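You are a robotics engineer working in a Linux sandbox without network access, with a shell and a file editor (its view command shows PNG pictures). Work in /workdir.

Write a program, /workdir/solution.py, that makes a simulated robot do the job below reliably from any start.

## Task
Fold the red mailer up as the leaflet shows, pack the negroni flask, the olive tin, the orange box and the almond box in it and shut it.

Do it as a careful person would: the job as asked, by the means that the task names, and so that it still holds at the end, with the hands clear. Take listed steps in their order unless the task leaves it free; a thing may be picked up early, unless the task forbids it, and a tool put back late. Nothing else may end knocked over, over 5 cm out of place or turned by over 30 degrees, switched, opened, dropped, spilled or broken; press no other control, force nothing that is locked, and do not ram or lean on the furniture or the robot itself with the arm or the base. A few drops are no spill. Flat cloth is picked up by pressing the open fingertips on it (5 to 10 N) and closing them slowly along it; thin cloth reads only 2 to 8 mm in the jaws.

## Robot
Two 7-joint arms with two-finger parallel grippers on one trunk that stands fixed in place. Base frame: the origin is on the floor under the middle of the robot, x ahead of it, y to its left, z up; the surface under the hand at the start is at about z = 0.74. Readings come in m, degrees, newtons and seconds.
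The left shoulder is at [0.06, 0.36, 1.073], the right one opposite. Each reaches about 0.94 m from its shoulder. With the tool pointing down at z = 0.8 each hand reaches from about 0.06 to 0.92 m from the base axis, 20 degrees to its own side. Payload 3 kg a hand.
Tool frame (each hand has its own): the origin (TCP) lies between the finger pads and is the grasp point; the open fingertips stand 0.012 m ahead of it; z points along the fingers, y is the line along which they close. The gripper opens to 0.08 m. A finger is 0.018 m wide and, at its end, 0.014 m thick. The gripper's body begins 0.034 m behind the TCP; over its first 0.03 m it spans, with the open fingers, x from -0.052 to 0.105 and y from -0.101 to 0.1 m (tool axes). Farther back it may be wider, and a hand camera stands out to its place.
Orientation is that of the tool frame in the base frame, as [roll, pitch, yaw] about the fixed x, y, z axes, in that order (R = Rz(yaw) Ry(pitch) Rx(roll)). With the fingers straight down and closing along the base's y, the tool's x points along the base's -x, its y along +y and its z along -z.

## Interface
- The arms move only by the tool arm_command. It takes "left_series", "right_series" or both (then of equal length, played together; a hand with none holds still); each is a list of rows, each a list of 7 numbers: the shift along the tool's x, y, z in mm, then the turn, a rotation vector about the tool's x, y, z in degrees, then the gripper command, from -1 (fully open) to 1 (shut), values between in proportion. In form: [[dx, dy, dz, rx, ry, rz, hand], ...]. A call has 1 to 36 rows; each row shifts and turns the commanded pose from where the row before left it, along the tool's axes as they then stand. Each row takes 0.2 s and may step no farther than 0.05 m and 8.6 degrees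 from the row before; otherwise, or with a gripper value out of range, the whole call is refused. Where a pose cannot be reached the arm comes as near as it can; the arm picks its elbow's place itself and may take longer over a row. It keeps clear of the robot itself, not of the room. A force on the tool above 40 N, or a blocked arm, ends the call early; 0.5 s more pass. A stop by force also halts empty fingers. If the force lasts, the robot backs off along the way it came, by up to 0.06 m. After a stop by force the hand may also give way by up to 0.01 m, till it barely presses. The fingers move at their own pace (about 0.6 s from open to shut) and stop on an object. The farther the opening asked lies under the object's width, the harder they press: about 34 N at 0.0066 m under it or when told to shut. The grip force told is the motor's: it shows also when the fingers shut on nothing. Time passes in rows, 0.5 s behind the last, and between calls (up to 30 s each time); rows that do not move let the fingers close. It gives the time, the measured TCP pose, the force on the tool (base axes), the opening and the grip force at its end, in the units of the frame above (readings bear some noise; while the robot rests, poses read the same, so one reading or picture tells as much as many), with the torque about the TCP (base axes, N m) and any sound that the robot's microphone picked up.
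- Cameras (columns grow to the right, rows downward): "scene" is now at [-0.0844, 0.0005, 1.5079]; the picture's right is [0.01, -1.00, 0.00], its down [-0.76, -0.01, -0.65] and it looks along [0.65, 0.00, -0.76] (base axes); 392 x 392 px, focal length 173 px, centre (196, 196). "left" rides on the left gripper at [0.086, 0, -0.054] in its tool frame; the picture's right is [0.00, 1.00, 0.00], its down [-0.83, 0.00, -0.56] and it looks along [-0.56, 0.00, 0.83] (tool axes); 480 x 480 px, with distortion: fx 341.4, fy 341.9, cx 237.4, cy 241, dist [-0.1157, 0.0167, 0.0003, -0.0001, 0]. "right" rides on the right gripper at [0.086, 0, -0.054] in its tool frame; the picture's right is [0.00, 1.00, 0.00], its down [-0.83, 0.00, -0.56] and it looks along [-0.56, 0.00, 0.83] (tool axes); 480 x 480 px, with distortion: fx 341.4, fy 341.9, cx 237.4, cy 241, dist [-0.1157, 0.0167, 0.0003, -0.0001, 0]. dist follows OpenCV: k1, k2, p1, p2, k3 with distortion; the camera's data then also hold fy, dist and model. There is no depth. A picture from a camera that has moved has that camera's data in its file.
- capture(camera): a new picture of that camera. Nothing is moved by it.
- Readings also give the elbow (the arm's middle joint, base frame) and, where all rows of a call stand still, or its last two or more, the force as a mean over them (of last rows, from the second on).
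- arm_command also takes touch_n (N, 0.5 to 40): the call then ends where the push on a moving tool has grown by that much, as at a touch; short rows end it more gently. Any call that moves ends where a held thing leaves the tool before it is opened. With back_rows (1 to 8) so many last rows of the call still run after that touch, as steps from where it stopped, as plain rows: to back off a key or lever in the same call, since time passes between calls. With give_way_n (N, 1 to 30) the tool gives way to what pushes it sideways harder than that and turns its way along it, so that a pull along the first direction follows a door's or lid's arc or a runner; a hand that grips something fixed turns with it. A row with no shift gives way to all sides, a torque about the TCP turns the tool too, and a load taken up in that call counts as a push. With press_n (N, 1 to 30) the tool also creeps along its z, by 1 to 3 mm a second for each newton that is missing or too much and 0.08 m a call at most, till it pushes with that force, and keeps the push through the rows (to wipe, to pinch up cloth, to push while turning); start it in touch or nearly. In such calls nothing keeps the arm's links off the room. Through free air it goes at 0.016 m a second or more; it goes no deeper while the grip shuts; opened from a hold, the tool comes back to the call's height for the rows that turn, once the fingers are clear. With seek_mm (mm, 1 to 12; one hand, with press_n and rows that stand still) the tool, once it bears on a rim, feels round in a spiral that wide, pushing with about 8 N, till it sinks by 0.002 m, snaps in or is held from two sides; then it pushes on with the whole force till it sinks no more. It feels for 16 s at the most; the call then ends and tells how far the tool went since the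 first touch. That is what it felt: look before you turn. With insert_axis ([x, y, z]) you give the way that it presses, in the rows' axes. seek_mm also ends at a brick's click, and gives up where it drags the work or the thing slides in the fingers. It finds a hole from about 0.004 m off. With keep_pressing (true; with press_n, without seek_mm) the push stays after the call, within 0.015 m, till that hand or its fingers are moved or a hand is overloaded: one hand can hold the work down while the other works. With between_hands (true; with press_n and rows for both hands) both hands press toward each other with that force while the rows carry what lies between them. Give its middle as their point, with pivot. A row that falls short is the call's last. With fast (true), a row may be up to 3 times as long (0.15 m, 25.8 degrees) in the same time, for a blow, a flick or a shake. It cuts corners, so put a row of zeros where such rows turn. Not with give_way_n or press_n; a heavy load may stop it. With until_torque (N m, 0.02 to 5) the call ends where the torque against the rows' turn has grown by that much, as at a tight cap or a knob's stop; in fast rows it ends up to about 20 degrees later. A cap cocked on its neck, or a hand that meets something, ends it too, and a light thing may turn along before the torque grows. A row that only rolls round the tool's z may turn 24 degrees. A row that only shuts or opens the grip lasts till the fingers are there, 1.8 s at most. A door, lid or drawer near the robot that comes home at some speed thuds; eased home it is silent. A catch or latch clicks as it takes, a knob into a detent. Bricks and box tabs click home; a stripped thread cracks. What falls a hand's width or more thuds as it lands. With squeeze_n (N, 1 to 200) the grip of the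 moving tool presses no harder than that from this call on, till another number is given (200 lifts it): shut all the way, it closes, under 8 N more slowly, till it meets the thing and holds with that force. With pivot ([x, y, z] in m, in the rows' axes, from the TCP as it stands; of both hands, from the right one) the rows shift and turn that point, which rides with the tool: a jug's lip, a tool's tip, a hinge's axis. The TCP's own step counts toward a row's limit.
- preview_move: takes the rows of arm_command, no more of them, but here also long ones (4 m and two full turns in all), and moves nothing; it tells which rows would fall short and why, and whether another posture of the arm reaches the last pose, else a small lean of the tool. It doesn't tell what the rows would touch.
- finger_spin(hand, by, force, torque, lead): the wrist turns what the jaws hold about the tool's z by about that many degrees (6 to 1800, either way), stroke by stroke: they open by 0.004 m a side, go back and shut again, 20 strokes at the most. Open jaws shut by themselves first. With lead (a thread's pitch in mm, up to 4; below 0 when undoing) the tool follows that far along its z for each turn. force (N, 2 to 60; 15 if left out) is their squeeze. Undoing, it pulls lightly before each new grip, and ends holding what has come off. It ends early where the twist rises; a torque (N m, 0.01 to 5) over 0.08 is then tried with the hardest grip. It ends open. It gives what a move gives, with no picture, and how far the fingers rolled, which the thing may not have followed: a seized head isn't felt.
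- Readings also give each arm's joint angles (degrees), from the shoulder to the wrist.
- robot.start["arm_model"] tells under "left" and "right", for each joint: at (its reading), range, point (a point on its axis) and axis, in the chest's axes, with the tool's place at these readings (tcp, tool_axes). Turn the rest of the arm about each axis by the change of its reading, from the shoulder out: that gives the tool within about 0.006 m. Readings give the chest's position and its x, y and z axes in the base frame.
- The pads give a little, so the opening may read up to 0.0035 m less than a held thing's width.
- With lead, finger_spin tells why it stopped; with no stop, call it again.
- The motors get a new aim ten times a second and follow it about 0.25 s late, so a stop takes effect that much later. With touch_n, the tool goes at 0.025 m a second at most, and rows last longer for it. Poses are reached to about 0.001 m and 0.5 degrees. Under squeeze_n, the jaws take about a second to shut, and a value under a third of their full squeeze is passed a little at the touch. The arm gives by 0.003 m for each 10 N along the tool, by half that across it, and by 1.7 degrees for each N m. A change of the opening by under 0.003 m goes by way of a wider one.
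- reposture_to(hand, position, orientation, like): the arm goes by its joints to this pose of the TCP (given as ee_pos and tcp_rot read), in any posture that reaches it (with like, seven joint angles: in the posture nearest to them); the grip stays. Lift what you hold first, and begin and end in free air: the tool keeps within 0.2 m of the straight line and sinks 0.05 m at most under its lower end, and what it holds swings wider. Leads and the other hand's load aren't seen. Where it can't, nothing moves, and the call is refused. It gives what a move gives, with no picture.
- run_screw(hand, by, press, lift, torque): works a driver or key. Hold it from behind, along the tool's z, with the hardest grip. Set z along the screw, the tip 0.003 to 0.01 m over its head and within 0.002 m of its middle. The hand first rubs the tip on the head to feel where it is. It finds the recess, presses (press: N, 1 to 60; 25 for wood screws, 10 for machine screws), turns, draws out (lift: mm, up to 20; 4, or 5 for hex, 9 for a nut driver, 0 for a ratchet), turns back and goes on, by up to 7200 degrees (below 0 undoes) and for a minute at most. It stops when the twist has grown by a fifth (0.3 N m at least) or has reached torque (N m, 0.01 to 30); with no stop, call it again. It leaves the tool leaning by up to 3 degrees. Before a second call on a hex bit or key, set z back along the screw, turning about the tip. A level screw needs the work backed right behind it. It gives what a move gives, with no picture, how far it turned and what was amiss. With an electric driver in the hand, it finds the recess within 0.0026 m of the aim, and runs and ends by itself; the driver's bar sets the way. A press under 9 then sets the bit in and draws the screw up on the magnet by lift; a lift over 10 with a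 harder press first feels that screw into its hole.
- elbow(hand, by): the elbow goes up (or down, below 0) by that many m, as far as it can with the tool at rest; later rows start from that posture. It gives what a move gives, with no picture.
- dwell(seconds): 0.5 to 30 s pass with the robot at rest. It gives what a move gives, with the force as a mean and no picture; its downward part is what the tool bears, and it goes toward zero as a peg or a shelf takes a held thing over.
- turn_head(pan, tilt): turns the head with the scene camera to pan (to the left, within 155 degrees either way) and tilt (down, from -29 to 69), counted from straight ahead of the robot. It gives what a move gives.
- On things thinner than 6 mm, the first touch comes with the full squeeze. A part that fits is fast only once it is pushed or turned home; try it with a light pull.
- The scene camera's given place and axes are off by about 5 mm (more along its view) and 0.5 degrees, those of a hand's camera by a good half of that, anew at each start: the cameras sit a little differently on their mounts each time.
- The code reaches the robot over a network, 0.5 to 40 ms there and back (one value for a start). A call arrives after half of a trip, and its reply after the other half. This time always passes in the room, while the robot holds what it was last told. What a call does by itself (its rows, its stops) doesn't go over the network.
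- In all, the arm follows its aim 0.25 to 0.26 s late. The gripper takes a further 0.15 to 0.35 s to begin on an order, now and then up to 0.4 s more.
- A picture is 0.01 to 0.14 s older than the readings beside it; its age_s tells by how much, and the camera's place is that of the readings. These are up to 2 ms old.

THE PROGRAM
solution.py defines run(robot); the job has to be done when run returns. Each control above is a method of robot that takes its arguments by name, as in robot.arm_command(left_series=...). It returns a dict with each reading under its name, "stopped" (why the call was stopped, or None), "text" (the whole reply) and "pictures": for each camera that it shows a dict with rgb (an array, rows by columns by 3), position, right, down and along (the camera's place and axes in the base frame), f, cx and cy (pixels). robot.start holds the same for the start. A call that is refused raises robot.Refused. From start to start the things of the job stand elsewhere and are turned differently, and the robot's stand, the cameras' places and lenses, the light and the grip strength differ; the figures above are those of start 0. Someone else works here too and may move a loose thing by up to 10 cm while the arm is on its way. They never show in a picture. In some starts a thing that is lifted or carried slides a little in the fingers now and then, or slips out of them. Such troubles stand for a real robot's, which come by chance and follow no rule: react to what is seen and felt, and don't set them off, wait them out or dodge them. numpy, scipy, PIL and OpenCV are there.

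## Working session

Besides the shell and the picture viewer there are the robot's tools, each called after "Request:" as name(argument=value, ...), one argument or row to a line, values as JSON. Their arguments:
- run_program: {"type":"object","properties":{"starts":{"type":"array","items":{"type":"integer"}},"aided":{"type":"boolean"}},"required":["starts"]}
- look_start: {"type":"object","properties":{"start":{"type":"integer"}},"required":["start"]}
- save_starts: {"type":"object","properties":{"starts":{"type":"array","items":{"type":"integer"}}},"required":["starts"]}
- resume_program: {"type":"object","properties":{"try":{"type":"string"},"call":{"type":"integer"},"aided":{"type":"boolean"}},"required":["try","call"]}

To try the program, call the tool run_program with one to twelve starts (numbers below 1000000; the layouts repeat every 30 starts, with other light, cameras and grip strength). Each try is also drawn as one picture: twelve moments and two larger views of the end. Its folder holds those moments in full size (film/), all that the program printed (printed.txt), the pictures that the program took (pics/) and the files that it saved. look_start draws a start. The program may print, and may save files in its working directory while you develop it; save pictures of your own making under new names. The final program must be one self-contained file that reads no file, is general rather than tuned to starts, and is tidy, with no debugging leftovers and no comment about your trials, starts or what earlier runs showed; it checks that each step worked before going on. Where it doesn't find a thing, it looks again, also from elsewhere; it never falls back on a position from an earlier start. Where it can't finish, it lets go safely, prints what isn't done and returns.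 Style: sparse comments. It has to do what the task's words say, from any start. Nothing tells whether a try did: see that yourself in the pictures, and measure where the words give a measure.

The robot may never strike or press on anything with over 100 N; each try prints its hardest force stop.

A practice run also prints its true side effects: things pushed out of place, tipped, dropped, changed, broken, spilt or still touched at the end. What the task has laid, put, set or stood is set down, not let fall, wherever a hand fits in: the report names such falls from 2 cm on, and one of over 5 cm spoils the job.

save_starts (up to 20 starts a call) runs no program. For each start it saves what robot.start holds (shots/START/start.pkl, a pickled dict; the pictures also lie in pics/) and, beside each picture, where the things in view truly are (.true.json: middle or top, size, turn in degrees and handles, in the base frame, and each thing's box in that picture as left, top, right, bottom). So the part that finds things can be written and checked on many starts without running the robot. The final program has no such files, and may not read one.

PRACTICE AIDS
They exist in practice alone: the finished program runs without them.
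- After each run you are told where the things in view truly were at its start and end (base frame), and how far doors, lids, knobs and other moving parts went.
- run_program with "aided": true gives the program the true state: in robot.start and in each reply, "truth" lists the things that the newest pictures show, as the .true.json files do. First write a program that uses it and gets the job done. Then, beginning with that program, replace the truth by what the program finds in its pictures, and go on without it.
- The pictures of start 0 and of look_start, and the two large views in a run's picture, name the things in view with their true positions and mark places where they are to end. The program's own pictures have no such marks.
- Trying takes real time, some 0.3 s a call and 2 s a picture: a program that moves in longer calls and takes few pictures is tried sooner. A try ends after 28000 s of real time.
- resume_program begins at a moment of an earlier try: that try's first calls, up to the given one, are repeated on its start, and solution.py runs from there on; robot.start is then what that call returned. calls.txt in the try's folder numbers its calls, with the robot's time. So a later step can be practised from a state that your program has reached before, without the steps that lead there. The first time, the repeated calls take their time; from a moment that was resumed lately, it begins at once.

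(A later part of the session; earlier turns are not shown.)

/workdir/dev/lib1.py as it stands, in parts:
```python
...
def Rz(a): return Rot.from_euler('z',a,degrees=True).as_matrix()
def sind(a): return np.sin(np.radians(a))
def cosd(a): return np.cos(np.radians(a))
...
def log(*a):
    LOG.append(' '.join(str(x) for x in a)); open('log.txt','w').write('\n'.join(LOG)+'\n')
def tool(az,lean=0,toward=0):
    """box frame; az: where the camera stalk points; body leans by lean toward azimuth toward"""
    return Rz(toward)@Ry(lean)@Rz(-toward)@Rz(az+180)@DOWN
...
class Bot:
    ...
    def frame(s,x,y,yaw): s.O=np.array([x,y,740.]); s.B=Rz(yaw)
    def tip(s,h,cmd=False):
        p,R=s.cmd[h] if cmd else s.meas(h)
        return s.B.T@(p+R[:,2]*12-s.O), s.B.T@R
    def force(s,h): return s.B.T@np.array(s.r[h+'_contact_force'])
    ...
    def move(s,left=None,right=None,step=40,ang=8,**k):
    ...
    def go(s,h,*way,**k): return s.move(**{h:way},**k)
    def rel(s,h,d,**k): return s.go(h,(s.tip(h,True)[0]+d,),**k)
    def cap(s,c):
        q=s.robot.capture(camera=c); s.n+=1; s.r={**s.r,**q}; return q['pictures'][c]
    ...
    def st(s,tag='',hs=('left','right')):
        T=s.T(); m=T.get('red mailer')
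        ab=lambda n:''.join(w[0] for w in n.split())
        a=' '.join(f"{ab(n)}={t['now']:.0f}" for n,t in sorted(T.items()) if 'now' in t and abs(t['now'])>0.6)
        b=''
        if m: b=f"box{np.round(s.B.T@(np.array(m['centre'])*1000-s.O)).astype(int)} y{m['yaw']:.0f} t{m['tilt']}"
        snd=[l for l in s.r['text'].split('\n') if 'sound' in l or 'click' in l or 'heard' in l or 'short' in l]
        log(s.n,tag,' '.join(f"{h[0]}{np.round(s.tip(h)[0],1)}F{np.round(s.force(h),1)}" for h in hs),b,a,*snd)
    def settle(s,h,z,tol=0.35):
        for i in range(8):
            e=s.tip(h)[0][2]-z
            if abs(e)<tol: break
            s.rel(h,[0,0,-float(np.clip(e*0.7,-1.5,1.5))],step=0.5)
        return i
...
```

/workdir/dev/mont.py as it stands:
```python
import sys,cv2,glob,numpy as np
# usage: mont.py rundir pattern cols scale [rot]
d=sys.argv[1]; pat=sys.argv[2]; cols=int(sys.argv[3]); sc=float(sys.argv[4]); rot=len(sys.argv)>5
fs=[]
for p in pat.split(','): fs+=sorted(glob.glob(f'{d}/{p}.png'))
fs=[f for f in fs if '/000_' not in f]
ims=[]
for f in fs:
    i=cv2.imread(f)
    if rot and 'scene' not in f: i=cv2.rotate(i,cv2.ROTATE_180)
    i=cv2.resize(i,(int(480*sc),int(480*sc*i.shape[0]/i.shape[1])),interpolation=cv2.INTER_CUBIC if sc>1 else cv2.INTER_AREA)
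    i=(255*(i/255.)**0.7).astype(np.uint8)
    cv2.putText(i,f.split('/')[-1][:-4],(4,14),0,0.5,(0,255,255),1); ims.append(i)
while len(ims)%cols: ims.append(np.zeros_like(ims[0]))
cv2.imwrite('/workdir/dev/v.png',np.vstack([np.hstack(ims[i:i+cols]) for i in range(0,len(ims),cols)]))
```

View /workdir/dev/v.png

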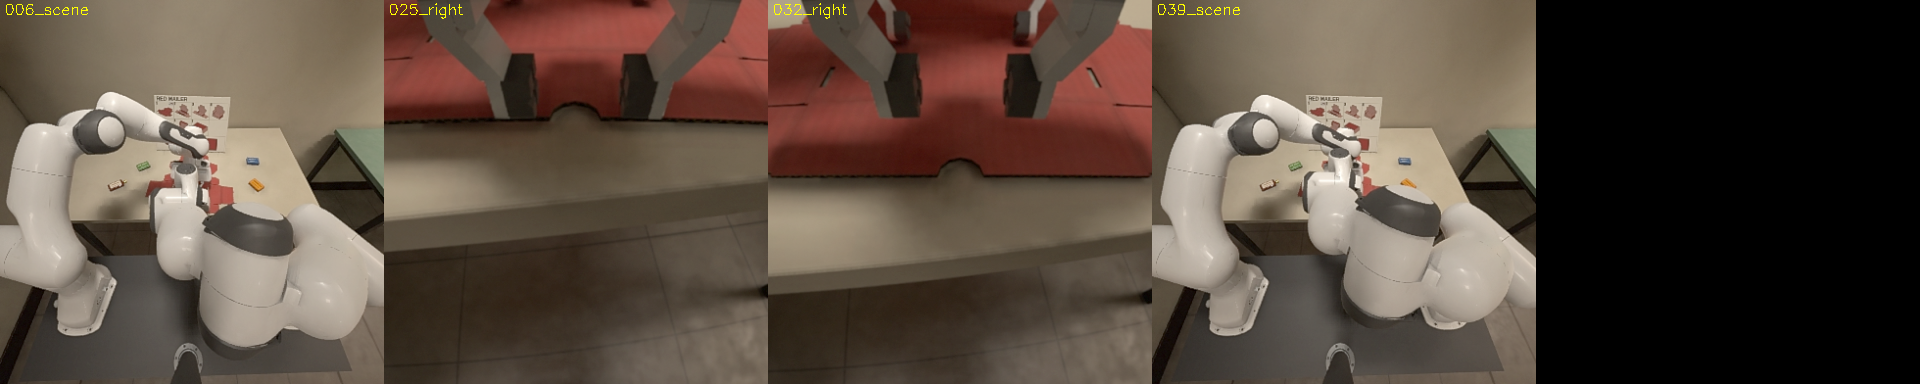

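```bash
cd /workdir; python3 - <<'E'
import json,numpy as np
M={'back wall':(0,59),'lid':(0,117.7),'tuck flap':(0,232),'front wall':(0,-59)}
for s in [22]:
    T={}
    for c in ['scene','left','right']:
        d=json.load(open(f'shots/{s}/pics/000_{c}.true.json'))
        for e in [v for k,v in d.items() if isinstance(v,list)][0]: T[e['name']]=e
    for n,t in T.items():
        if 'pivot' in t: print(n,t['pivot'],t['centre'])
E
cat >> dev/lib1.py <<'E'
PIV={'back wall':(0,88.4),'lid':(0,175),'tuck flap':(0,258.5),'front wall':(0,-88)}
for _n,_s in (('left',-1),('right',1)):
    for _k,_v in {'outer wall':(128.3,0),'wall top':(160.8,0),'inner wall':(192.6,0),'back ear':(121,87.3),'front ear':(121,-87.3),'lid wing':(108,177.5)}.items(): PIV[_n+' '+_k]=(_s*_v[0],_v[1])
def fit_flat(b):
    T=b.T(); A=[(0,0)]+[PIV[n] for n in T if n in PIV]; W=[T['red mailer']['centre'][:2]]+[T[n]['centre'][:2] for n in T if n in PIV]
    A=np.array(A,float); W=np.array(W)*1000; a=A-A.mean(0); w=W-W.mean(0)
    yaw=np.degrees(np.arctan2((a[:,0]*w[:,1]-a[:,1]*w[:,0]).sum(),(a*w).sum())); o=W.mean(0)-Rz(yaw)[:2,:2]@A.mean(0)
    b.frame(*o,yaw); log('frame',np.round(o,1),round(yaw,2),np.abs(A@Rz(yaw)[:2,:2].T+o-W).max().round(1))
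E
dev/mk <<'E'
def main(robot):
    b=Bot(robot); fit_flat(b)
    b.move(right=[((0,40,150),tool(90,30,90),-1),((0,30,20),)],left=[((30,-140,100),tool(-90),1),((30,-131,15),)])
    b.cap('left')
    b.move(right=[((0,30,10),)],step=4); b.move(right=[((0,30,-2),)],step=1); b.st('press')
    def trial(name,R,g,y0,N,z0=1.0):
        b.go('left',((30,y0-6,25),R,g)); b.go('left',((30,y0-4,z0+2),),step=5); b.settle('left',z0)
        for i in range(12):
            b.rel('left',[0,1 if i else 3,0],step=1)
            if b.force('left')[1]<-N: break
        b.st(name)
        p0=b.tip('left',True)[0]
        for th in [5,10,15,20]:
            b.go('left',(p0+[0,58*(1-cosd(th)),58*sind(th)],),step=3); b.st(th,['left'])
            if b.force('left')[1]>-1: break
        b.cap('left')
        b.rel('left',[0,-15,0]); b.st('free',[])
    trial('xface',tool(-90),1,-126,9)
    trial('xface lean out 10',tool(-90,10,-90),1,-126,9,2.4)
    trial('xface lean in 10',tool(-90,10,90),1,-126,9,2.4)
    b.go('left',((30,-150,40),tool(0),1))
    trial('yface',tool(0),1,-131,9)
E
```

```text
red mailer lid [0.582, -0.137, 0.741] [0.594, -0.194, 0.741]
red mailer tuck flap [0.606, -0.249, 0.741] [0.612, -0.275, 0.741]
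red mailer left lid wing [0.679, -0.173, 0.741] [0.7, -0.172, 0.741]
red mailer back wall [0.569, -0.08, 0.741] [0.576, -0.109, 0.741]
red mailer right lid wing [0.509, -0.21, 0.741] [0.488, -0.218, 0.741]
red mailer left back ear [0.668, -0.089, 0.741] [0.694, -0.082, 0.741]
red mailer right back ear [0.483, -0.129, 0.741] [0.457, -0.133, 0.741]
red mailer front wall [0.544, 0.036, 0.741] [0.538, 0.064, 0.741]
red mailer right front ear [0.445, 0.045, 0.741] [0.42, 0.037, 0.741]
red mailer left outer wall [0.653, -0.001, 0.741] [0.682, 0.005, 0.741]
```

Request:
run_program(
  starts=[22],
  aided=true,
)

```text
start 22: the program ran to its end; ended at 72 s after 74 calls; force stops 1, the hardest at 40 N; side effects: parcel is still touched; picture: runs/012_start22/film.png
truly, at the start (base frame, m): red mailer middle [0.557, -0.022, 0.741], turned -168.0 degrees; negroni flask middle [0.416, 0.326, 0.749], turned 128.0 degrees; red mailer inside top [0.558, -0.026, 0.743], turned -168.0 degrees; olive tin middle [0.64, 0.281, 0.749], turned -6.0 degrees; orange box middle [0.397, -0.212, 0.749], turned 54.0 degrees; almond box middle [0.386, -0.331, 0.75], turned 0.0 degrees; red mailer lid middle [0.594, -0.194, 0.741], turned to -0.0 degrees (shut 90.0, open 0.0); red mailer tuck flap middle [0.612, -0.275, 0.741], turned to -0.0 degrees (shut 90.0, open 0.0); red mailer left lid wing middle [0.7, -0.172, 0.741], turned to 0.0 degrees (shut 90.0, open 0.0); red mailer back wall middle [0.576, -0.109, 0.741], turned to -0.0 degrees (shut 90.0, open 0.0); red mailer right lid wing middle [0.488, -0.218, 0.741], turned to 0.0 degrees (shut 90.0, open 0.0); red mailer left back ear middle [0.694, -0.082, 0.741], turned to 0.0 degrees (shut 90.0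, open 0.0); red mailer right back ear middle [0.457, -0.133, 0.741], turned to 0.0 degrees (shut 90.0, open 0.0); red mailer front wall middle [0.538, 0.064, 0.741], turned to 0.0 degrees (shut 90.0, open 0.0); red mailer right front ear middle [0.42, 0.037, 0.741], turned to -0.0 degrees (shut 90.0, open 0.0); red mailer left outer wall middle [0.682, 0.005, 0.741], turned to -0.0 degrees (shut 90.0, open 0.0)
truly, at the end (base frame, m): red mailer middle [0.558, -0.023, 0.741], turned -167.0 degrees; negroni flask middle [0.416, 0.326, 0.749], turned 128.0 degrees; red mailer inside top [0.559, -0.027, 0.743], turned -167.0 degrees; olive tin middle [0.64, 0.281, 0.749], turned -6.0 degrees; orange box middle [0.397, -0.212, 0.749], turned 54.0 degrees; almond box middle [0.386, -0.331, 0.75], turned 0.0 degrees; red mailer back wall middle [0.577, -0.109, 0.741], turned to 0.0 degrees (shut 90.0, open 0.0); red mailer front wall middle [0.539, 0.063, 0.742], turned to 0.9 degrees (shut 90.0, open 0.0); red mailer right front ear middle [0.421, 0.036, 0.742], turned to 0.0 degrees (shut 90.0, open 0.0); red mailer left outer wall middle [0.683, 0.005, 0.742], turned to 0.1 degrees (shut 90.0, open 0.0); red mailer right back ear middle [0.459, -0.134, 0.742], turned to 0.0 degrees (shut 90.0, open 0.0); red mailer right outer wall middle [0.433, -0.051, 0.742], turned to 0.0 degrees (shut 90.0, open 0.0); red mailer lid middle [0.596, -0.194, 0.742], turned to -0.0 degrees (shut 90.0, open 0.0); red mailer left front ear middle [0.657, 0.089, 0.742], turned to 0.0 degrees (shut 90.0, open 0.0); red mailer right wall top middle [0.401, -0.058, 0.742], turned to -0.0 degrees (shut 90.0, open 0.0); red mailer right lid wing middle [0.49, -0.219, 0.742], turned to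 -0.0 degrees (shut 90.0, open 0.0)
truly, parts that move: red mailer lid turns from 90 (shut) to 0 (open) degrees: -0 at the start, -0.1 to -0 on the way, -0 at the end; red mailer tuck flap turns from 90 (shut) to 0 (open) degrees: -0 at the start, -0 to -0 on the way, -0 at the end; red mailer left lid wing turns from 90 (shut) to 0 (open) degrees: 0 at the start, 0 to 0 on the way, 0 at the end; red mailer back wall turns from 90 (shut) to 0 (open) degrees: -0 at the start, -0 to 0.3 on the way, 0 at the end; red mailer right lid wing turns from 90 (shut) to 0 (open) degrees: 0 at the start, 0 to 0 on the way, -0 at the end; red mailer left back ear turns from 90 (shut) to 0 (open) degrees: 0 at the start, 0 to 0 on the way, 0 at the end; red mailer right back ear turns from 90 (shut) to 0 (open) degrees: 0 at the start, 0 to 0 on the way, 0 at the end; red mailer front wall turns from 90 (shut) to 0 (open) degrees: 0 at the start, 0 to 16.2 on the way, 0.9 at the end
```

```bash
cd /workdir; d=$(ls -d runs/* | tail -1); cat $d/log.txt; python3 dev/mont.py $d 'pics/*' 5 0.8 r
```

```text
frame [556.8 -22.2] -167.75 0.9
4 press l[  30.3 -130.8   14.8]F[-0.2 -0.5  0.2] r[-0.9 30.5  7.5]F[ 5.7  2.2 23.5] box[0 0 1] y-168 t0 
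14 xface l[  30.  -126.7    0.8]F[ 0.6 -9.6  2.3] r[-1.1 30.5  7.5]F[ 5.   2.8 24. ] box[0 0 1] y-168 t0 
15 5 l[  30.2 -126.6    4. ]F[ 0.3 -8.2 -0.6] box[0 0 1] y-168 t0 fw=3
16 10 l[  30.  -126.1    9.2]F[ 0.9 -9.  -1.1] box[0 0 1] y-168 t0 fw=8
17 15 l[  30.  -125.    13.9]F[-0.  -8.6 -1.4] box[0 0 1] y-168 t0 fw=12
18 20 l[  29.5 -120.4   19.6]F[0.4 0.  0.1] box[0 0 1] y-168 t0 
20 free  box[0 0 1] y-168 t0 
36 xface lean out 10 l[  29.9 -117.5    3.1]F[-0.4 -2.6  3.3] r[-1.5 30.9  7.3]F[ 4.1  2.2 23.2] box[-1  0  1] y-168 t0 
37 5 l[  30.4 -116.5    7.3]F[-0.1 -0.1 -0.4] box[-1  0  1] y-168 t0 
39 free  box[-1  0  1] y-168 t0 
49 xface lean in 10 l[  29.9 -125.9    2.3]F[  0.5 -11.1   3.1] r[-1.9 31.2  7.2]F[ 3.7  2.6 22.4] box[-1  0  1] y-168 t0 
50 5 l[  30.4 -125.4    6.6]F[ -0.5 -10.1   0.5] box[-1  1  1] y-167 t0 fw=4
51 10 l[  30.5 -125.1   10.7]F[ -1.2 -10.9  -0.9] box[-1  1  1] y-167 t0 fw=8
52 15 l[  30.6 -124.1   15.4]F[  0.3 -10.3  -2.2] box[-1  1  1] y-167 t0 fw=13
53 20 l[  30.2 -123.    19.7]F[  0.3 -10.5  -1.2] box[-1  1  2] y-167 t0 fw=16
55 free  box[-1  1  1] y-167 t0 
68 yface l[  29.9 -129.5    0.9]F[ 1.7 -9.4  2. ] r[-2.2 31.4  7.4]F[ 2.6  2.6 23.7] box[-1  1  1] y-167 t0 
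69 5 l[  29.9 -129.5    4.5]F[ 0.2 -8.5 -0.3] box[-1  1  1] y-167 t0 fw=4
70 10 l[  29.7 -128.6    9.6]F[-0.6 -7.9 -0.7] box[-1  1  1] y-167 t0 fw=8
71 15 l[  29.8 -127.7   13.4]F[ 0.8 -9.  -1.8] box[-1  1  2] y-167 t0 fw=12
72 20 l[  29.7 -126.7   17.9]F[-0.7 -9.5 -1.7] box[-1  1  2] y-167 t0 fw=16
STOP stopped in row 1 (right hand): the force on the tool passed its limit at 40 N (the readings are from after the stop); the commanded pose is now the measured one
74 free  box[-1  1  1] y-167 t0 fw=1
```

View /workdir/dev/v.png

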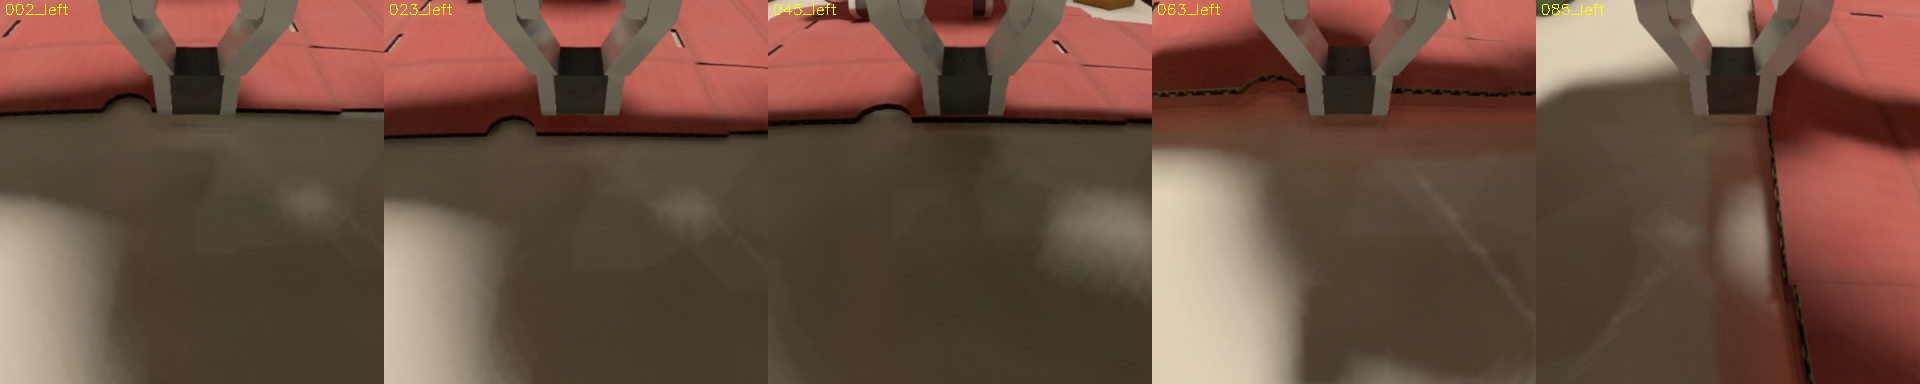

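```bash
cd /workdir; cat >> dev/lib1.py <<'E'
def meanF(b,h):
    b.go(h,(None,),(None,),(None,),(None,),(None,)); return b.force(h)
E
dev/mk <<'E'
def main(robot):
    b=Bot(robot); fit_flat(b)
    b.move(right=[((0,50,150),tool(90,40,90),-1),((0,40,20),)],left=[((30,-140,100),tool(-90),1),((30,-131,15),)])
    b.cap('left')
    b.move(right=[((0,40,11),)],step=4); b.move(right=[((0,40,0),)],step=1); b.st('press')
    R=tool(-90,10,90)
    b.go('left',((30,-131,25),R)); b.go('left',((30,-130,4.4),),step=5); b.settle('left',2.4)
    for i in range(12):
        b.rel('left',[0,1 if i else 3,0],step=1)
        if b.force('left')[1]<-10: break
    b.st('edge')
    p0=b.tip('left',True)[0]
    def arc(th): return p0+[0,56*(1-cosd(th)),56*sind(th)]
    for a0,a1 in [(0,15),(15,25),(25,35),(35,45),(45,55)]:
        b.go('left',*[(arc(t),) for t in np.linspace(a0,a1,4)[1:]]); b.st(a1,['left'])
    b.cap('left')
    b.go('left',((30,-130,b.tip('left')[0][2]-25),),step=2); b.st('free',['left'])
    b.go('left',((30,-135,20),tool(-90,35,-90)),((30,-135,9),),step=5)
    def push(th,r=38):
        # inner corner of the tip on the outer face
        c=np.array([30,-59-r*cosd(th)-1.5*sind(th),1.5+r*sind(th)-1.5*cosd(th)])
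        return c-9*np.array([0,cosd(35),sind(35)])
    b.go('left',((30,-125,9),),((30,-115,9),),step=4); b.st('in',['left'])
    prev=30
    for top in (60,75,90,105,120):
        for th in range(prev,top+1,15):
            b.go('left',(push(th),),step=4)
            if th>=top-15: meanF(b,'left'); b.st(th,['left'])
        b.go('left',*[(push(t),) for t in range(top,top-51,-10)],step=4); b.st('back',['left']); prev=top-30
    b.cap('left')
    b.r=robot.dwell(seconds=20); b.st('later')
E
```

```text
(no output)
```

Request:
run_program(
  starts=[22],
  aided=true,
)

```text
start 22: the program ran to its end; ended at 106 s after 61 calls; force stops 0; side effects: parcel is still touched; parcel front is still touched; parcel lid is still touched; picture: runs/013_start22/film.png
truly, at the start (base frame, m): red mailer middle [0.557, -0.022, 0.741], turned -168.0 degrees; negroni flask middle [0.416, 0.326, 0.749], turned 128.0 degrees; red mailer inside top [0.558, -0.026, 0.743], turned -168.0 degrees; olive tin middle [0.64, 0.281, 0.749], turned -6.0 degrees; orange box middle [0.397, -0.212, 0.749], turned 54.0 degrees; almond box middle [0.386, -0.331, 0.75], turned 0.0 degrees; red mailer lid middle [0.594, -0.194, 0.741], turned to -0.0 degrees (shut 90.0, open 0.0); red mailer tuck flap middle [0.612, -0.275, 0.741], turned to -0.0 degrees (shut 90.0, open 0.0); red mailer left lid wing middle [0.7, -0.172, 0.741], turned to 0.0 degrees (shut 90.0, open 0.0); red mailer back wall middle [0.576, -0.109, 0.741], turned to -0.0 degrees (shut 90.0, open 0.0); red mailer right lid wing middle [0.488, -0.218, 0.741], turned to 0.0 degrees (shut 90.0, open 0.0); red mailer left back ear middle [0.694, -0.082, 0.741], turned to 0.0 degrees (shut 90.0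, open 0.0); red mailer right back ear middle [0.457, -0.133, 0.741], turned to 0.0 degrees (shut 90.0, open 0.0); red mailer front wall middle [0.538, 0.064, 0.741], turned to 0.0 degrees (shut 90.0, open 0.0); red mailer right front ear middle [0.42, 0.037, 0.741], turned to -0.0 degrees (shut 90.0, open 0.0); red mailer left outer wall middle [0.682, 0.005, 0.741], turned to -0.0 degrees (shut 90.0, open 0.0)
truly, at the end (base frame, m): red mailer middle [0.559, -0.026, 0.742], turned -168.0 degrees; negroni flask middle [0.416, 0.326, 0.749], turned 128.0 degrees; red mailer inside top [0.56, -0.03, 0.744], turned -168.0 degrees; orange box middle [0.397, -0.212, 0.749], turned 54.0 degrees; almond box middle [0.386, -0.331, 0.75], turned 0.0 degrees; red mailer front wall middle [0.543, 0.044, 0.77], turned to 63.6 degrees (shut 90.0, open 0.0); red mailer back wall middle [0.578, -0.113, 0.741], turned to 0.8 degrees (shut 90.0, open 0.0); red mailer right front ear middle [0.425, 0.018, 0.769], turned to -0.0 degrees (shut 90.0, open 0.0); red mailer lid middle [0.597, -0.197, 0.741], turned to 0.0 degrees (shut 90.0, open 0.0); red mailer right back ear middle [0.459, -0.137, 0.742], turned to 0.1 degrees (shut 90.0, open 0.0); red mailer left outer wall middle [0.684, 0.002, 0.743], turned to 0.9 degrees (shut 90.0, open 0.0); red mailer right outer wall middle [0.434, -0.053, 0.743], turned to 0.9 degrees (shut 90.0, open 0.0); red mailer left front ear middle [0.662, 0.07, 0.769], turned to -0.0 degrees (shut 90.0, open 0.0); red mailer right wall top middle [0.402, -0.06, 0.743], turned to -0.0 degrees (shut 90.0, open 0.0); red mailer right lid wing middle [0.491, -0.222, 0.742], turned to 0.2 degrees (shut 90.0, open 0.0); red mailer right inner wall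 middle [0.37, -0.067, 0.744], turned to -0.0 degrees (shut 90.0, open 0.0)
truly, parts that move: red mailer lid turns from 90 (shut) to 0 (open) degrees: -0 at the start, -0 to -0 on the way, 0 at the end; red mailer tuck flap turns from 90 (shut) to 0 (open) degrees: -0 at the start, -0 to -0 on the way, -0 at the end; red mailer left lid wing turns from 90 (shut) to 0 (open) degrees: 0 at the start, 0 to 0 on the way, 0 at the end; red mailer back wall turns from 90 (shut) to 0 (open) degrees: -0 at the start, -0 to 15.8 on the way, 0.8 at the end; red mailer right lid wing turns from 90 (shut) to 0 (open) degrees: 0 at the start, 0 to 0.2 on the way, 0.2 at the end; red mailer left back ear turns from 90 (shut) to 0 (open) degrees: 0 at the start, 0 to 0.1 on the way, 0.1 at the end; red mailer right back ear turns from 90 (shut) to 0 (open) degrees: 0 at the start, 0 to 0.1 on the way, 0.1 at the end; red mailer front wall turns from 90 (shut) to 0 (open) degrees: 0 at the start, 0 to 111.2 on the way, 63.6 at the end
```

```bash
cd /workdir; d=$(ls -d runs/* | tail -1); cat $d/log.txt; python3 dev/mont.py $d 'pics/*' 4 0.7 r
```

```text
frame [556.8 -22.2] -167.75 0.9
4 press l[  30.5 -131.    14.7]F[-0.1 -0.2 -0.2] r[-1.7 40.1  8.8]F[ 2.7 -0.8 21.1] box[0 0 1] y-168 t0 
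16 edge l[  30.2 -125.2    2.1]F[  1.4 -10.6   2.9] r[-2.3 41.6  8.8]F[ 2.1  1.5 22. ] box[-1  1  2] y-168 t0 
17 15 l[  30.2 -124.3   15.1]F[  0.4 -10.2  -0.3] box[-1  2  4] y-168 t3 bw=3 fw=4
18 25 l[  30.5 -122.7   23.5]F[  0.2 -15.1   1.3] box[-1  2  6] y-168 t4 bw=4 fw=8
19 35 l[  30.2 -119.6   32.8]F[  0.2 -19.    2.1] box[-1  3  7] y-168 t6 bw=6 fw=14
20 45 l[  30.  -107.6   41.7]F[ 0.3 -9.2  3.1] box[-1  4  1] y-168 t0 fw=41 low=1 row=1
21 55 l[ 30.5 -96.5  48.8]F[0.9 0.  0.2] box[-1  4  1] y-168 t0 fw=18 low=1 row=1
23 free l[  29.7 -129.3   24.1]F[-0.6 -0.8 -1. ] box[-1  4  1] y-168 t0 fw=18 low=1 row=1
25 in l[  30.2 -114.7    9.1]F[-0.5 -0.6  0.3] box[-1  4  1] y-168 t0 fw=19 low=1 row=1
28 45 l[ 30.4 -95.4  22.3]F[ 1.  -6.8  2. ] box[-1  4  2] y-168 t0 fw=44 row=1
30 60 l[ 30.2 -87.7  29.3]F[ 2.1 -6.8  0.7] box[-1  4  2] y-168 t0 fw=54 row=1
31 back l[  30.4 -106.2    5.4]F[  4.5 -10.2  10.2] box[-1  4  1] y-168 t0 fw=24 row=1
35 60 l[ 30.5 -88.   28.6]F[ 0.2 -6.5  2.2] box[-1  4  1] y-168 t0 fw=54 row=1
37 75 l[ 30.3 -78.3  32.4]F[ 0.3 -3.  -0.9] box[-1  4  8] y-168 t6 bw=6 fw=51 row=1
38 back l[  30.2 -101.1   10.7]F[ 1. -1.  0.] box[-1  4  2] y-168 t0 fw=32 row=1
42 75 l[ 30.4 -77.7  33. ]F[ 0.2 -3.5 -0.2] box[-1  4  8] y-168 t6 bw=6 fw=51 row=1
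44 90 l[ 30.2 -68.4  34.4]F[ 0.1 -4.5 -1.8] box[-1  5 14] y-168 t13 bw=13 fw=45 low=2 row=2
45 back l[ 30.3 -95.7  20.3]F[-0.2 -0.9 -1.1] box[-1  4  5] y-168 t3 bw=3 fw=36 low=1 row=1
49 90 l[ 30.4 -68.4  34.3]F[-0.3 -4.3 -1.4] box[-1  5 15] y-168 t13 bw=13 fw=45 low=2 row=2
51 105 l[ 29.5 -61.7  34.2]F[ -0.4 -12.3   0.7] box[-1  6 18] y-168 t16 bw=16 fw=50 low=2 row=2
52 back l[ 30.3 -87.8  26.9]F[-0.4 -0.8 -0.6] box[-1  4  8] y-168 t7 bw=7 fw=38 low=2 row=2
56 105 l[ 29.  -60.5  35.2]F[ 0.1 -8.3  0.4] box[-1  5 10] y-168 t9 bw=9 fw=86 low=1 row=2
58 120 l[ 29.  -52.3  31.2]F[-0.5 -8.4  0.9] box[-1  5  9] y-168 t8 bw=8 fw=111 low=1 row=2
59 back l[ 30.1 -80.1  32.3]F[-0.1 -0.5 -0.5] box[-1  4  2] y-168 t1 bw=1 fw=64 low=1 row=1
60 later l[ 30.2 -80.   32.2]F[ 0.5 -1.3 -0.4] r[-3.2 44.3  8.9]F[-0.   5.1 20.5] box[-1  4  2] y-168 t1 bw=1 fw=64 low=1 row=1
```

```bash
cd /workdir; dev/mk <<'E'
def main(robot):
    b=Bot(robot); fit_flat(b)
    b.move(right=[((0,20,150),tool(90,45,90),-1),((0,-10,20),)],left=[((30,-140,100),tool(-90),1),((30,-131,15),)])
    b.cap('left')
    R=tool(-90,10,90)
    b.move(right=[((0,-10,12),)],left=[((30,-130,4.4),R)],step=4); b.move(right=[((0,-10,0),)],step=1); b.st('press')
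    b.settle('left',2.4)
    for i in range(12):
        b.rel('left',[0,1 if i else 3,0],step=1)
        if b.force('left')[1]<-10: break
    b.st('edge')
    p0=b.tip('left',True)[0]
    def arc(th): return p0+[0,56*(1-cosd(th)),56*sind(th)]
    for a0,a1 in [(0,10),(10,20),(20,30),(30,40)]:
        b.go('left',*[(arc(t),) for t in np.linspace(a0,a1,3)[1:]]); b.st(a1,['left'])
    b.go('left',(arc(30),),(arc(20)-[0,3,0],),(arc(15)-[0,15,0],),step=3); b.st('free',['left'])
    def push(th,r=45,ln=35):
        c=np.array([30,-59-r*cosd(th)-1.5*sind(th),1.5+r*sind(th)-1.5*cosd(th)])
        return c-9*np.array([0,cosd(ln),sind(ln)]),tool(-90,ln,-90)
    b.go('left',((30,-135,15),tool(-90,35,-90)),((30,-130,8),),step=5)
    b.go('left',((30,-115,8),),push(30),push(45),push(60),push(75),step=5); b.st('75')
    def back(top):
        rest=top*0.55-12
        b.go('left',*[push(t,ln=min(35,35-(t-90)*.4)) for t in np.linspace(top,rest,6)],step=6); meanF(b,'left'); b.st('back',['left']); return rest
    rest=back(75)
    b.go('right',((0,-10,14),),step=4); b.go('right',((0,40,20),),((0,40,12),),step=15); b.go('right',((0,40,0),),step=2)
    for top,hold in ((100,0),(100,20),(125,0),(145,0),(165,0)):
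        b.go('left',*[push(t,ln=min(35,35-(t-90)*.4)) for t in np.linspace(rest,top,8)],step=8); meanF(b,'left'); b.st(top,['left'])
        if hold: b.r=robot.dwell(seconds=hold); b.st('held',['left'])
        rest=back(top)
    b.cap('left')
    b.r=robot.dwell(seconds=20); b.st('later')
E
```

```text
(no output)
```

Request:
run_program(
  starts=[22],
  aided=true,
)

```text
start 22: the program ran to its end; ended at 127 s after 48 calls; force stops 0; side effects: parcel back is still touched; picture: runs/014_start22/film.png
truly, at the start (base frame, m): red mailer middle [0.557, -0.022, 0.741], turned -168.0 degrees; negroni flask middle [0.416, 0.326, 0.749], turned 128.0 degrees; red mailer inside top [0.558, -0.026, 0.743], turned -168.0 degrees; olive tin middle [0.64, 0.281, 0.749], turned -6.0 degrees; orange box middle [0.397, -0.212, 0.749], turned 54.0 degrees; almond box middle [0.386, -0.331, 0.75], turned 0.0 degrees; red mailer lid middle [0.594, -0.194, 0.741], turned to -0.0 degrees (shut 90.0, open 0.0); red mailer tuck flap middle [0.612, -0.275, 0.741], turned to -0.0 degrees (shut 90.0, open 0.0); red mailer left lid wing middle [0.7, -0.172, 0.741], turned to 0.0 degrees (shut 90.0, open 0.0); red mailer back wall middle [0.576, -0.109, 0.741], turned to -0.0 degrees (shut 90.0, open 0.0); red mailer right lid wing middle [0.488, -0.218, 0.741], turned to 0.0 degrees (shut 90.0, open 0.0); red mailer left back ear middle [0.694, -0.082, 0.741], turned to 0.0 degrees (shut 90.0, open 0.0); red mailer right back ear middle [0.457, -0.133, 0.741], turned to 0.0 degrees (shut 90.0, open 0.0); red mailer front wall middle [0.538, 0.064, 0.741], turned to 0.0 degrees (shut 90.0, open 0.0); red mailer right front ear middle [0.42, 0.037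, 0.741], turned to -0.0 degrees (shut 90.0, open 0.0); red mailer left outer wall middle [0.682, 0.005, 0.741], turned to -0.0 degrees (shut 90.0, open 0.0)
truly, at the end (base frame, m): red mailer middle [0.568, -0.065, 0.742], turned -168.0 degrees; negroni flask middle [0.416, 0.326, 0.749], turned 128.0 degrees; red mailer inside top [0.569, -0.068, 0.743], turned -168.0 degrees; orange box middle [0.397, -0.212, 0.749], turned 54.0 degrees; almond box middle [0.386, -0.331, 0.75], turned 0.0 degrees; red mailer front wall middle [0.549, 0.02, 0.753], turned to 22.1 degrees (shut 90.0, open 0.0); red mailer back wall middle [0.587, -0.151, 0.741], turned to -0.1 degrees (shut 90.0, open 0.0); red mailer right front ear middle [0.431, -0.007, 0.752], turned to -0.0 degrees (shut 90.0, open 0.0); red mailer left outer wall middle [0.693, -0.037, 0.742], turned to 0.0 degrees (shut 90.0, open 0.0); red mailer right outer wall middle [0.443, -0.092, 0.742], turned to 0.0 degrees (shut 90.0, open 0.0); red mailer left back ear middle [0.705, -0.124, 0.742], turned to 0.4 degrees (shut 90.0, open 0.0); red mailer left front ear middle [0.668, 0.044, 0.752], turned to -0.0 degrees (shut 90.0, open 0.0); red mailer right back ear middle [0.468, -0.176, 0.742], turned to 0.4 degrees (shut 90.0, open 0.0); red mailer left wall top middle [0.725, -0.03, 0.742], turned to -0.0 degrees (shut 90.0, open 0.0); red mailer right wall top middle [0.411, -0.099, 0.742], turned to -0.0 degrees (shut 90.0, open 0.0); red mailer lid middle [0.605, -0.236, 0.741], turned to 0.1 degrees (shut 90.0, open 0.0)
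truly, parts that move: red mailer lid turns from 90 (shut) to 0 (open) degrees: -0 at the start, -0 to 0.1 on the way, 0.1 at the end; red mailer tuck flap turns from 90 (shut) to 0 (open) degrees: -0 at the start, -0 to -0 on the way, -0 at the end; red mailer left lid wing turns from 90 (shut) to 0 (open) degrees: 0 at the start, 0 to 0 on the way, 0 at the end; red mailer back wall turns from 90 (shut) to 0 (open) degrees: -0 at the start, -0.1 to 4 on the way, -0.1 at the end; red mailer right lid wing turns from 90 (shut) to 0 (open) degrees: 0 at the start, 0 to 0 on the way, 0 at the end; red mailer left back ear turns from 90 (shut) to 0 (open) degrees: 0 at the start, 0 to 0.4 on the way, 0.4 at the end; red mailer right back ear turns from 90 (shut) to 0 (open) degrees: 0 at the start, 0 to 0.4 on the way, 0.4 at the end; red mailer front wall turns from 90 (shut) to 0 (open) degrees: 0 at the start, 0 to 62.9 on the way, 22.1 at the end
```

```bash
cd /workdir; d=$(ls -d runs/* | tail -1); cat $d/log.txt; python3 dev/mont.py $d 'pics/*' 4 0.7 r
```

```text
frame [556.8 -22.2] -167.75 0.9
4 press l[  30.6 -130.3    4.5]F[-0.1 -0.5  0. ] r[ -3.1 -10.   13.6]F[ 5.6 -2.2 34.4] box[0 0 2] y-168 t0 
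13 edge l[  30.4 -126.7    2.2]F[  0.4 -11.    3.4] r[-3.5 -9.9 13.7]F[ 3.3 -3.1 33.6] box[0 0 2] y-168 t0 
14 10 l[  30.6 -126.4   10.2]F[-0.7 -9.5 -0.4] box[0 0 4] y-168 t2 bw=2 fw=1
15 20 l[  30.7 -125.    19.1]F[  3.4 -13.3   1. ] box[0 1 5] y-168 t4 bw=4 fw=5
16 30 l[  30.4 -121.9   27.6]F[  1.9 -15.9   0.9] box[-1  2  6] y-168 t4 bw=4 fw=13
17 40 l[  30.2 -115.6   37.1]F[  2.5 -14.    3.3] box[-1  2  4] y-168 t2 bw=2 fw=29
18 free l[  30.6 -135.    17. ]F[0.  0.1 0.3] box[-1  2  2] y-168 t0 fw=11
20 75 l[ 28.8 -85.   48.6]F[  3.6 -18.4  26.3] r[-5.9 -3.1 13.1]F[ 0.3  8.5 30.5] box[-3  8  1] y-168 t0 fw=63
22 back l[  29.1 -112.1   19.7]F[  2.8 -17.5   7.7] box[-3  8  1] y-168 t0 fw=23
27 100 l[ 30.  -60.2  40.8]F[-0.2  0.  -0.6] box[-1 43  2] y-168 t0 fw=22
29 back l[ 29.6 -99.5  25.8]F[-0.8  0.4  0.8] box[-1 43  2] y-168 t0 fw=22
31 100 l[ 30.1 -60.1  41. ]F[-0.1  0.6  0.1] box[-1 43  2] y-168 t0 fw=22
31 held l[ 30.1 -60.1  41. ]F[-0.8 -0.5  0.1] box[-2 43  2] y-168 t0 fw=22
33 back l[ 29.8 -99.3  26.2]F[-0.2 -0.1  1.2] box[-2 43  2] y-168 t0 fw=22
35 125 l[ 29.4 -42.1  35.2]F[0.6 0.2 0.2] box[-2 43  2] y-168 t0 fw=22
37 back l[ 29.4 -91.8  33.1]F[0.6 0.4 0.7] box[-2 43  2] y-168 t0 fw=22
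39 145 l[ 30.3 -31.7  25.7]F[ 0.1 -0.7  0.2] box[-2 43  2] y-168 t0 fw=22
41 back l[ 29.5 -84.7  36.4]F[ 0.3 -0.5  0.7] box[-2 43  2] y-168 t0 fw=22
43 165 l[ 29.5 -24.8  13. ]F[-0.2 -0.4 -0.4] box[-2 43  2] y-168 t0 fw=22
45 back l[ 30.2 -75.9  39.4]F[-0.5 -0.4  0.8] box[-2 43  2] y-168 t0 fw=22
46 later l[ 30.2 -75.9  39.4]F[ 0.6 -0.1  0.4] r[-3.7 38.3 13.5]F[ 4.3 -6.2 34.3] box[-2 44  2] y-168 t0 fw=22
```

```bash
cd /workdir; dev/mk <<'E'
def main(robot):
    b=Bot(robot); fit_flat(b)
    b.move(right=[((0,20,150),tool(90,33,90),-1),((0,0,20),)],left=[((30,-140,100),tool(-90),1),((30,-131,15),)])
    b.cap('left')
    R=tool(-90,8,90)
    b.move(right=[((0,0,10),)],left=[((30,-130,4.4),R)],step=4); b.move(right=[((0,0,-1),)],step=1); b.st('press')
    b.settle('left',2.1)
    for i in range(12):
        b.rel('left',[0,1 if i else 3,0],step=1)
        if b.force('left')[1]<-10: break
    b.st('edge')
    p0=b.tip('left',True)[0]
    def arc(th): return p0+[0,56*(1-cosd(th)),56*sind(th)]
    for a0,a1 in [(0,15),(15,30),(30,45)]:
        b.go('left',*[(arc(t),) for t in np.linspace(a0,a1,4)[1:]]); b.st(a1,['left'])
    b.go('left',(arc(30),),(arc(20)-[0,3,0],),(arc(15)-[0,15,0],),step=3); b.st('free',['left'])
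    b.O+=b.B@[0,2,0]
    def push(th,r=45):
        ln=min(35,35-(th-90)*.4)
        c=np.array([30,-59-r*cosd(th)-1.5*sind(th),1.5+r*sind(th)-1.5*cosd(th)])
        return c-9*np.array([0,cosd(ln),sind(ln)]),tool(-90,ln,-90)
    b.go('left',((30,-135,15),tool(-90,35,-90)),((30,-130,7),),step=5)
    b.go('left',((30,-117,7),),push(30),push(45),push(60),push(75),step=5); b.st('75')
    def back(top):
        rest=max(25,top*0.55-18)
        b.go('left',*[push(t) for t in np.linspace(top,rest,6)],step=6); meanF(b,'left'); b.st('back',['left']); return rest
    rest=back(75)
    b.go('right',((0,0,14),),step=4); b.go('right',((0,25,20),),((0,25,10),),step=15); b.go('right',((0,25,-1),),step=2)
    for top,hold in ((100,0),(100,20),(125,0),(145,0),(165,0)):
        if top==125: b.go('right',((0,25,14),),step=4); b.go('right',((0,50,20),),((0,50,10),),step=15); b.go('right',((0,50,-1),),step=2); b.go('left',push(rest))
        b.go('left',*[push(t) for t in np.linspace(rest,top,8)],step=8); meanF(b,'left'); b.st(top,['left'])
        if hold: b.r=robot.dwell(seconds=hold); b.st('held',['left'])
        rest=back(top)
    b.cap('left')
    b.r=robot.dwell(seconds=20); b.st('later')
E
```

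```text
(no output)
```

Request:
run_program(
  starts=[22],
  aided=true,
)

```text
start 22: the program ran to its end; ended at 131 s after 51 calls; force stops 0; side effects: parcel is still touched; picture: runs/015_start22/film.png
truly, at the start (base frame, m): red mailer middle [0.557, -0.022, 0.741], turned -168.0 degrees; negroni flask middle [0.416, 0.326, 0.749], turned 128.0 degrees; red mailer inside top [0.558, -0.026, 0.743], turned -168.0 degrees; olive tin middle [0.64, 0.281, 0.749], turned -6.0 degrees; orange box middle [0.397, -0.212, 0.749], turned 54.0 degrees; almond box middle [0.386, -0.331, 0.75], turned 0.0 degrees; red mailer lid middle [0.594, -0.194, 0.741], turned to -0.0 degrees (shut 90.0, open 0.0); red mailer tuck flap middle [0.612, -0.275, 0.741], turned to -0.0 degrees (shut 90.0, open 0.0); red mailer left lid wing middle [0.7, -0.172, 0.741], turned to 0.0 degrees (shut 90.0, open 0.0); red mailer back wall middle [0.576, -0.109, 0.741], turned to -0.0 degrees (shut 90.0, open 0.0); red mailer right lid wing middle [0.488, -0.218, 0.741], turned to 0.0 degrees (shut 90.0, open 0.0); red mailer left back ear middle [0.694, -0.082, 0.741], turned to 0.0 degrees (shut 90.0, open 0.0); red mailer right back ear middle [0.457, -0.133, 0.741], turned to 0.0 degrees (shut 90.0, open 0.0); red mailer front wall middle [0.538, 0.064, 0.741], turned to 0.0 degrees (shut 90.0, open 0.0); red mailer right front ear middle [0.42, 0.037, 0.741], turned to -0.0 degrees (shut 90.0, open 0.0); red mailer left outer wall middle [0.682, 0.005, 0.741], turned to -0.0 degrees (shut 90.0, open 0.0)
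truly, at the end (base frame, m): red mailer middle [0.56, -0.024, 0.742], turned -167.0 degrees; negroni flask middle [0.416, 0.326, 0.749], turned 128.0 degrees; red mailer inside top [0.561, -0.028, 0.743], turned -167.0 degrees; olive tin middle [0.64, 0.281, 0.749], turned -6.0 degrees; orange box middle [0.397, -0.212, 0.749], turned 54.0 degrees; almond box middle [0.386, -0.331, 0.75], turned 0.0 degrees; red mailer back wall middle [0.58, -0.11, 0.741], turned to 0.0 degrees (shut 90.0, open 0.0); red mailer front wall middle [0.541, 0.062, 0.743], turned to 3.8 degrees (shut 90.0, open 0.0); red mailer right front ear middle [0.423, 0.035, 0.743], turned to 0.0 degrees (shut 90.0, open 0.0); red mailer lid middle [0.599, -0.195, 0.742], turned to -0.0 degrees (shut 90.0, open 0.0); red mailer right back ear middle [0.461, -0.135, 0.742], turned to 0.0 degrees (shut 90.0, open 0.0); red mailer left back ear middle [0.697, -0.082, 0.742], turned to 0.0 degrees (shut 90.0, open 0.0); red mailer right outer wall middle [0.435, -0.052, 0.742], turned to 0.0 degrees (shut 90.0, open 0.0); red mailer left outer wall middle [0.685, 0.004, 0.742], turned to 0.1 degrees (shut 90.0, open 0.0); red mailer left front ear middle [0.659, 0.088, 0.743], turned to -0.0 degrees (shut 90.0, open 0.0); red mailer right lid wing middle [0.493, -0.22, 0.741], turned to 0.0 degrees (shut 90.0, open 0.0)
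truly, parts that move: red mailer lid turns from 90 (shut) to 0 (open) degrees: -0 at the start, -0 to -0 on the way, -0 at the end; red mailer tuck flap turns from 90 (shut) to 0 (open) degrees: -0 at the start, -0 to -0 on the way, -0 at the end; red mailer left lid wing turns from 90 (shut) to 0 (open) degrees: 0 at the start, 0 to 0 on the way, 0 at the end; red mailer back wall turns from 90 (shut) to 0 (open) degrees: -0 at the start, -0 to -0 on the way, 0 at the end; red mailer right lid wing turns from 90 (shut) to 0 (open) degrees: 0 at the start, 0 to 0 on the way, 0 at the end; red mailer left back ear turns from 90 (shut) to 0 (open) degrees: 0 at the start, 0 to 0 on the way, 0 at the end; red mailer right back ear turns from 90 (shut) to 0 (open) degrees: 0 at the start, 0 to 0 on the way, 0 at the end; red mailer front wall turns from 90 (shut) to 0 (open) degrees: 0 at the start, 0 to 11.7 on the way, 3.8 at the end
```

```bash
cd /workdir; d=$(ls -d runs/* | tail -1); cat $d/log.txt | grep -v -E "^(left|right|chest|head)"
```

```text
frame [556.8 -22.2] -167.75 0.9
4 press l[  29.9 -130.3    4.7]F[-0.1 -0.5  0. ] r[-0.5  0.2  7.9]F[ 6.   0.6 20. ] box[0 0 1] y-168 t0 
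13 edge l[  30.1 -125.4    2.1]F[  1.2 -10.8   2.7] r[-1.6  0.9  7.7]F[ 5.3  2.5 21.8] box[-1  1  1] y-168 t0 
14 15 l[  30.2 -123.6   14.5]F[-1.  -9.6 -1.4] box[-1  2  1] y-167 t0 fw=12
15 30 l[  30.1 -113.5   29.5]F[0.2 1.  0.3] box[-2  2  1] y-167 t0 fw=4
16 45 l[  30.1 -104.6   41.7]F[0.9 0.4 0.3] box[-2  2  1] y-167 t0 fw=4
17 free l[  29.7 -133.5   16.7]F[ 0.5  0.2 -0.3] box[-2  2  1] y-167 t0 fw=4
19 75 l[ 30.1 -79.1  39.3]F[0.3 0.1 0.4] r[-2.3 -0.3  7.7]F[ 3.5  4.2 20.6] box[-2  0  1] y-167 t0 fw=4
21 back l[  29.9 -107.5   14.2]F[ 0.  -0.4 -0.6] box[-2  0  1] y-167 t0 fw=4
26 100 l[ 30.2 -60.3  41.4]F[ 0.5 -0.2 -0.3] box[-1  0  1] y-167 t0 fw=4
28 back l[  30.  -102.6   22.2]F[-0.1 -0.6 -0.4] box[-2 -1  1] y-167 t0 fw=4
30 100 l[ 30.5 -59.6  41.2]F[0.3 0.5 0.6] box[-2 -1  1] y-167 t0 fw=4
30 held l[ 30.5 -59.6  41.1]F[-0.6  0.  -0.5] box[-2 -1  1] y-167 t0 fw=4
32 back l[  30.4 -103.    22.3]F[-0.2  0.5 -0.4] box[-2 -1  1] y-167 t0 fw=4
38 125 l[ 30.7 -42.7  36.4]F[-0.2  0.5 -0.4] box[-2  0  2] y-167 t0 fw=4
40 back l[ 30.7 -95.5  30.3]F[-0.   0.3 -0.6] box[-2  0  2] y-167 t0 fw=4
42 145 l[ 30.1 -31.7  26.3]F[ 0.3 -0.1  0.4] box[-2  0  2] y-167 t0 fw=4
44 back l[ 30.3 -89.1  35.6]F[ 0.5 -0.4  0.4] box[-3  0  2] y-167 t0 fw=4
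46 165 l[ 30.3 -24.6  14.6]F[-0.1  0.   0.7] box[-3  0  2] y-167 t0 fw=4
48 back l[ 30.6 -81.4  38.7]F[-0.2  0.7 -0.6] box[-3  0  2] y-167 t0 fw=4
49 later l[ 30.6 -81.4  38.7]F[ 0.8 -1.   0.5] r[-1.4 49.4  7.8]F[ 3.7 -0.6 20.5] box[-3  0  2] y-167 t0 fw=4
```

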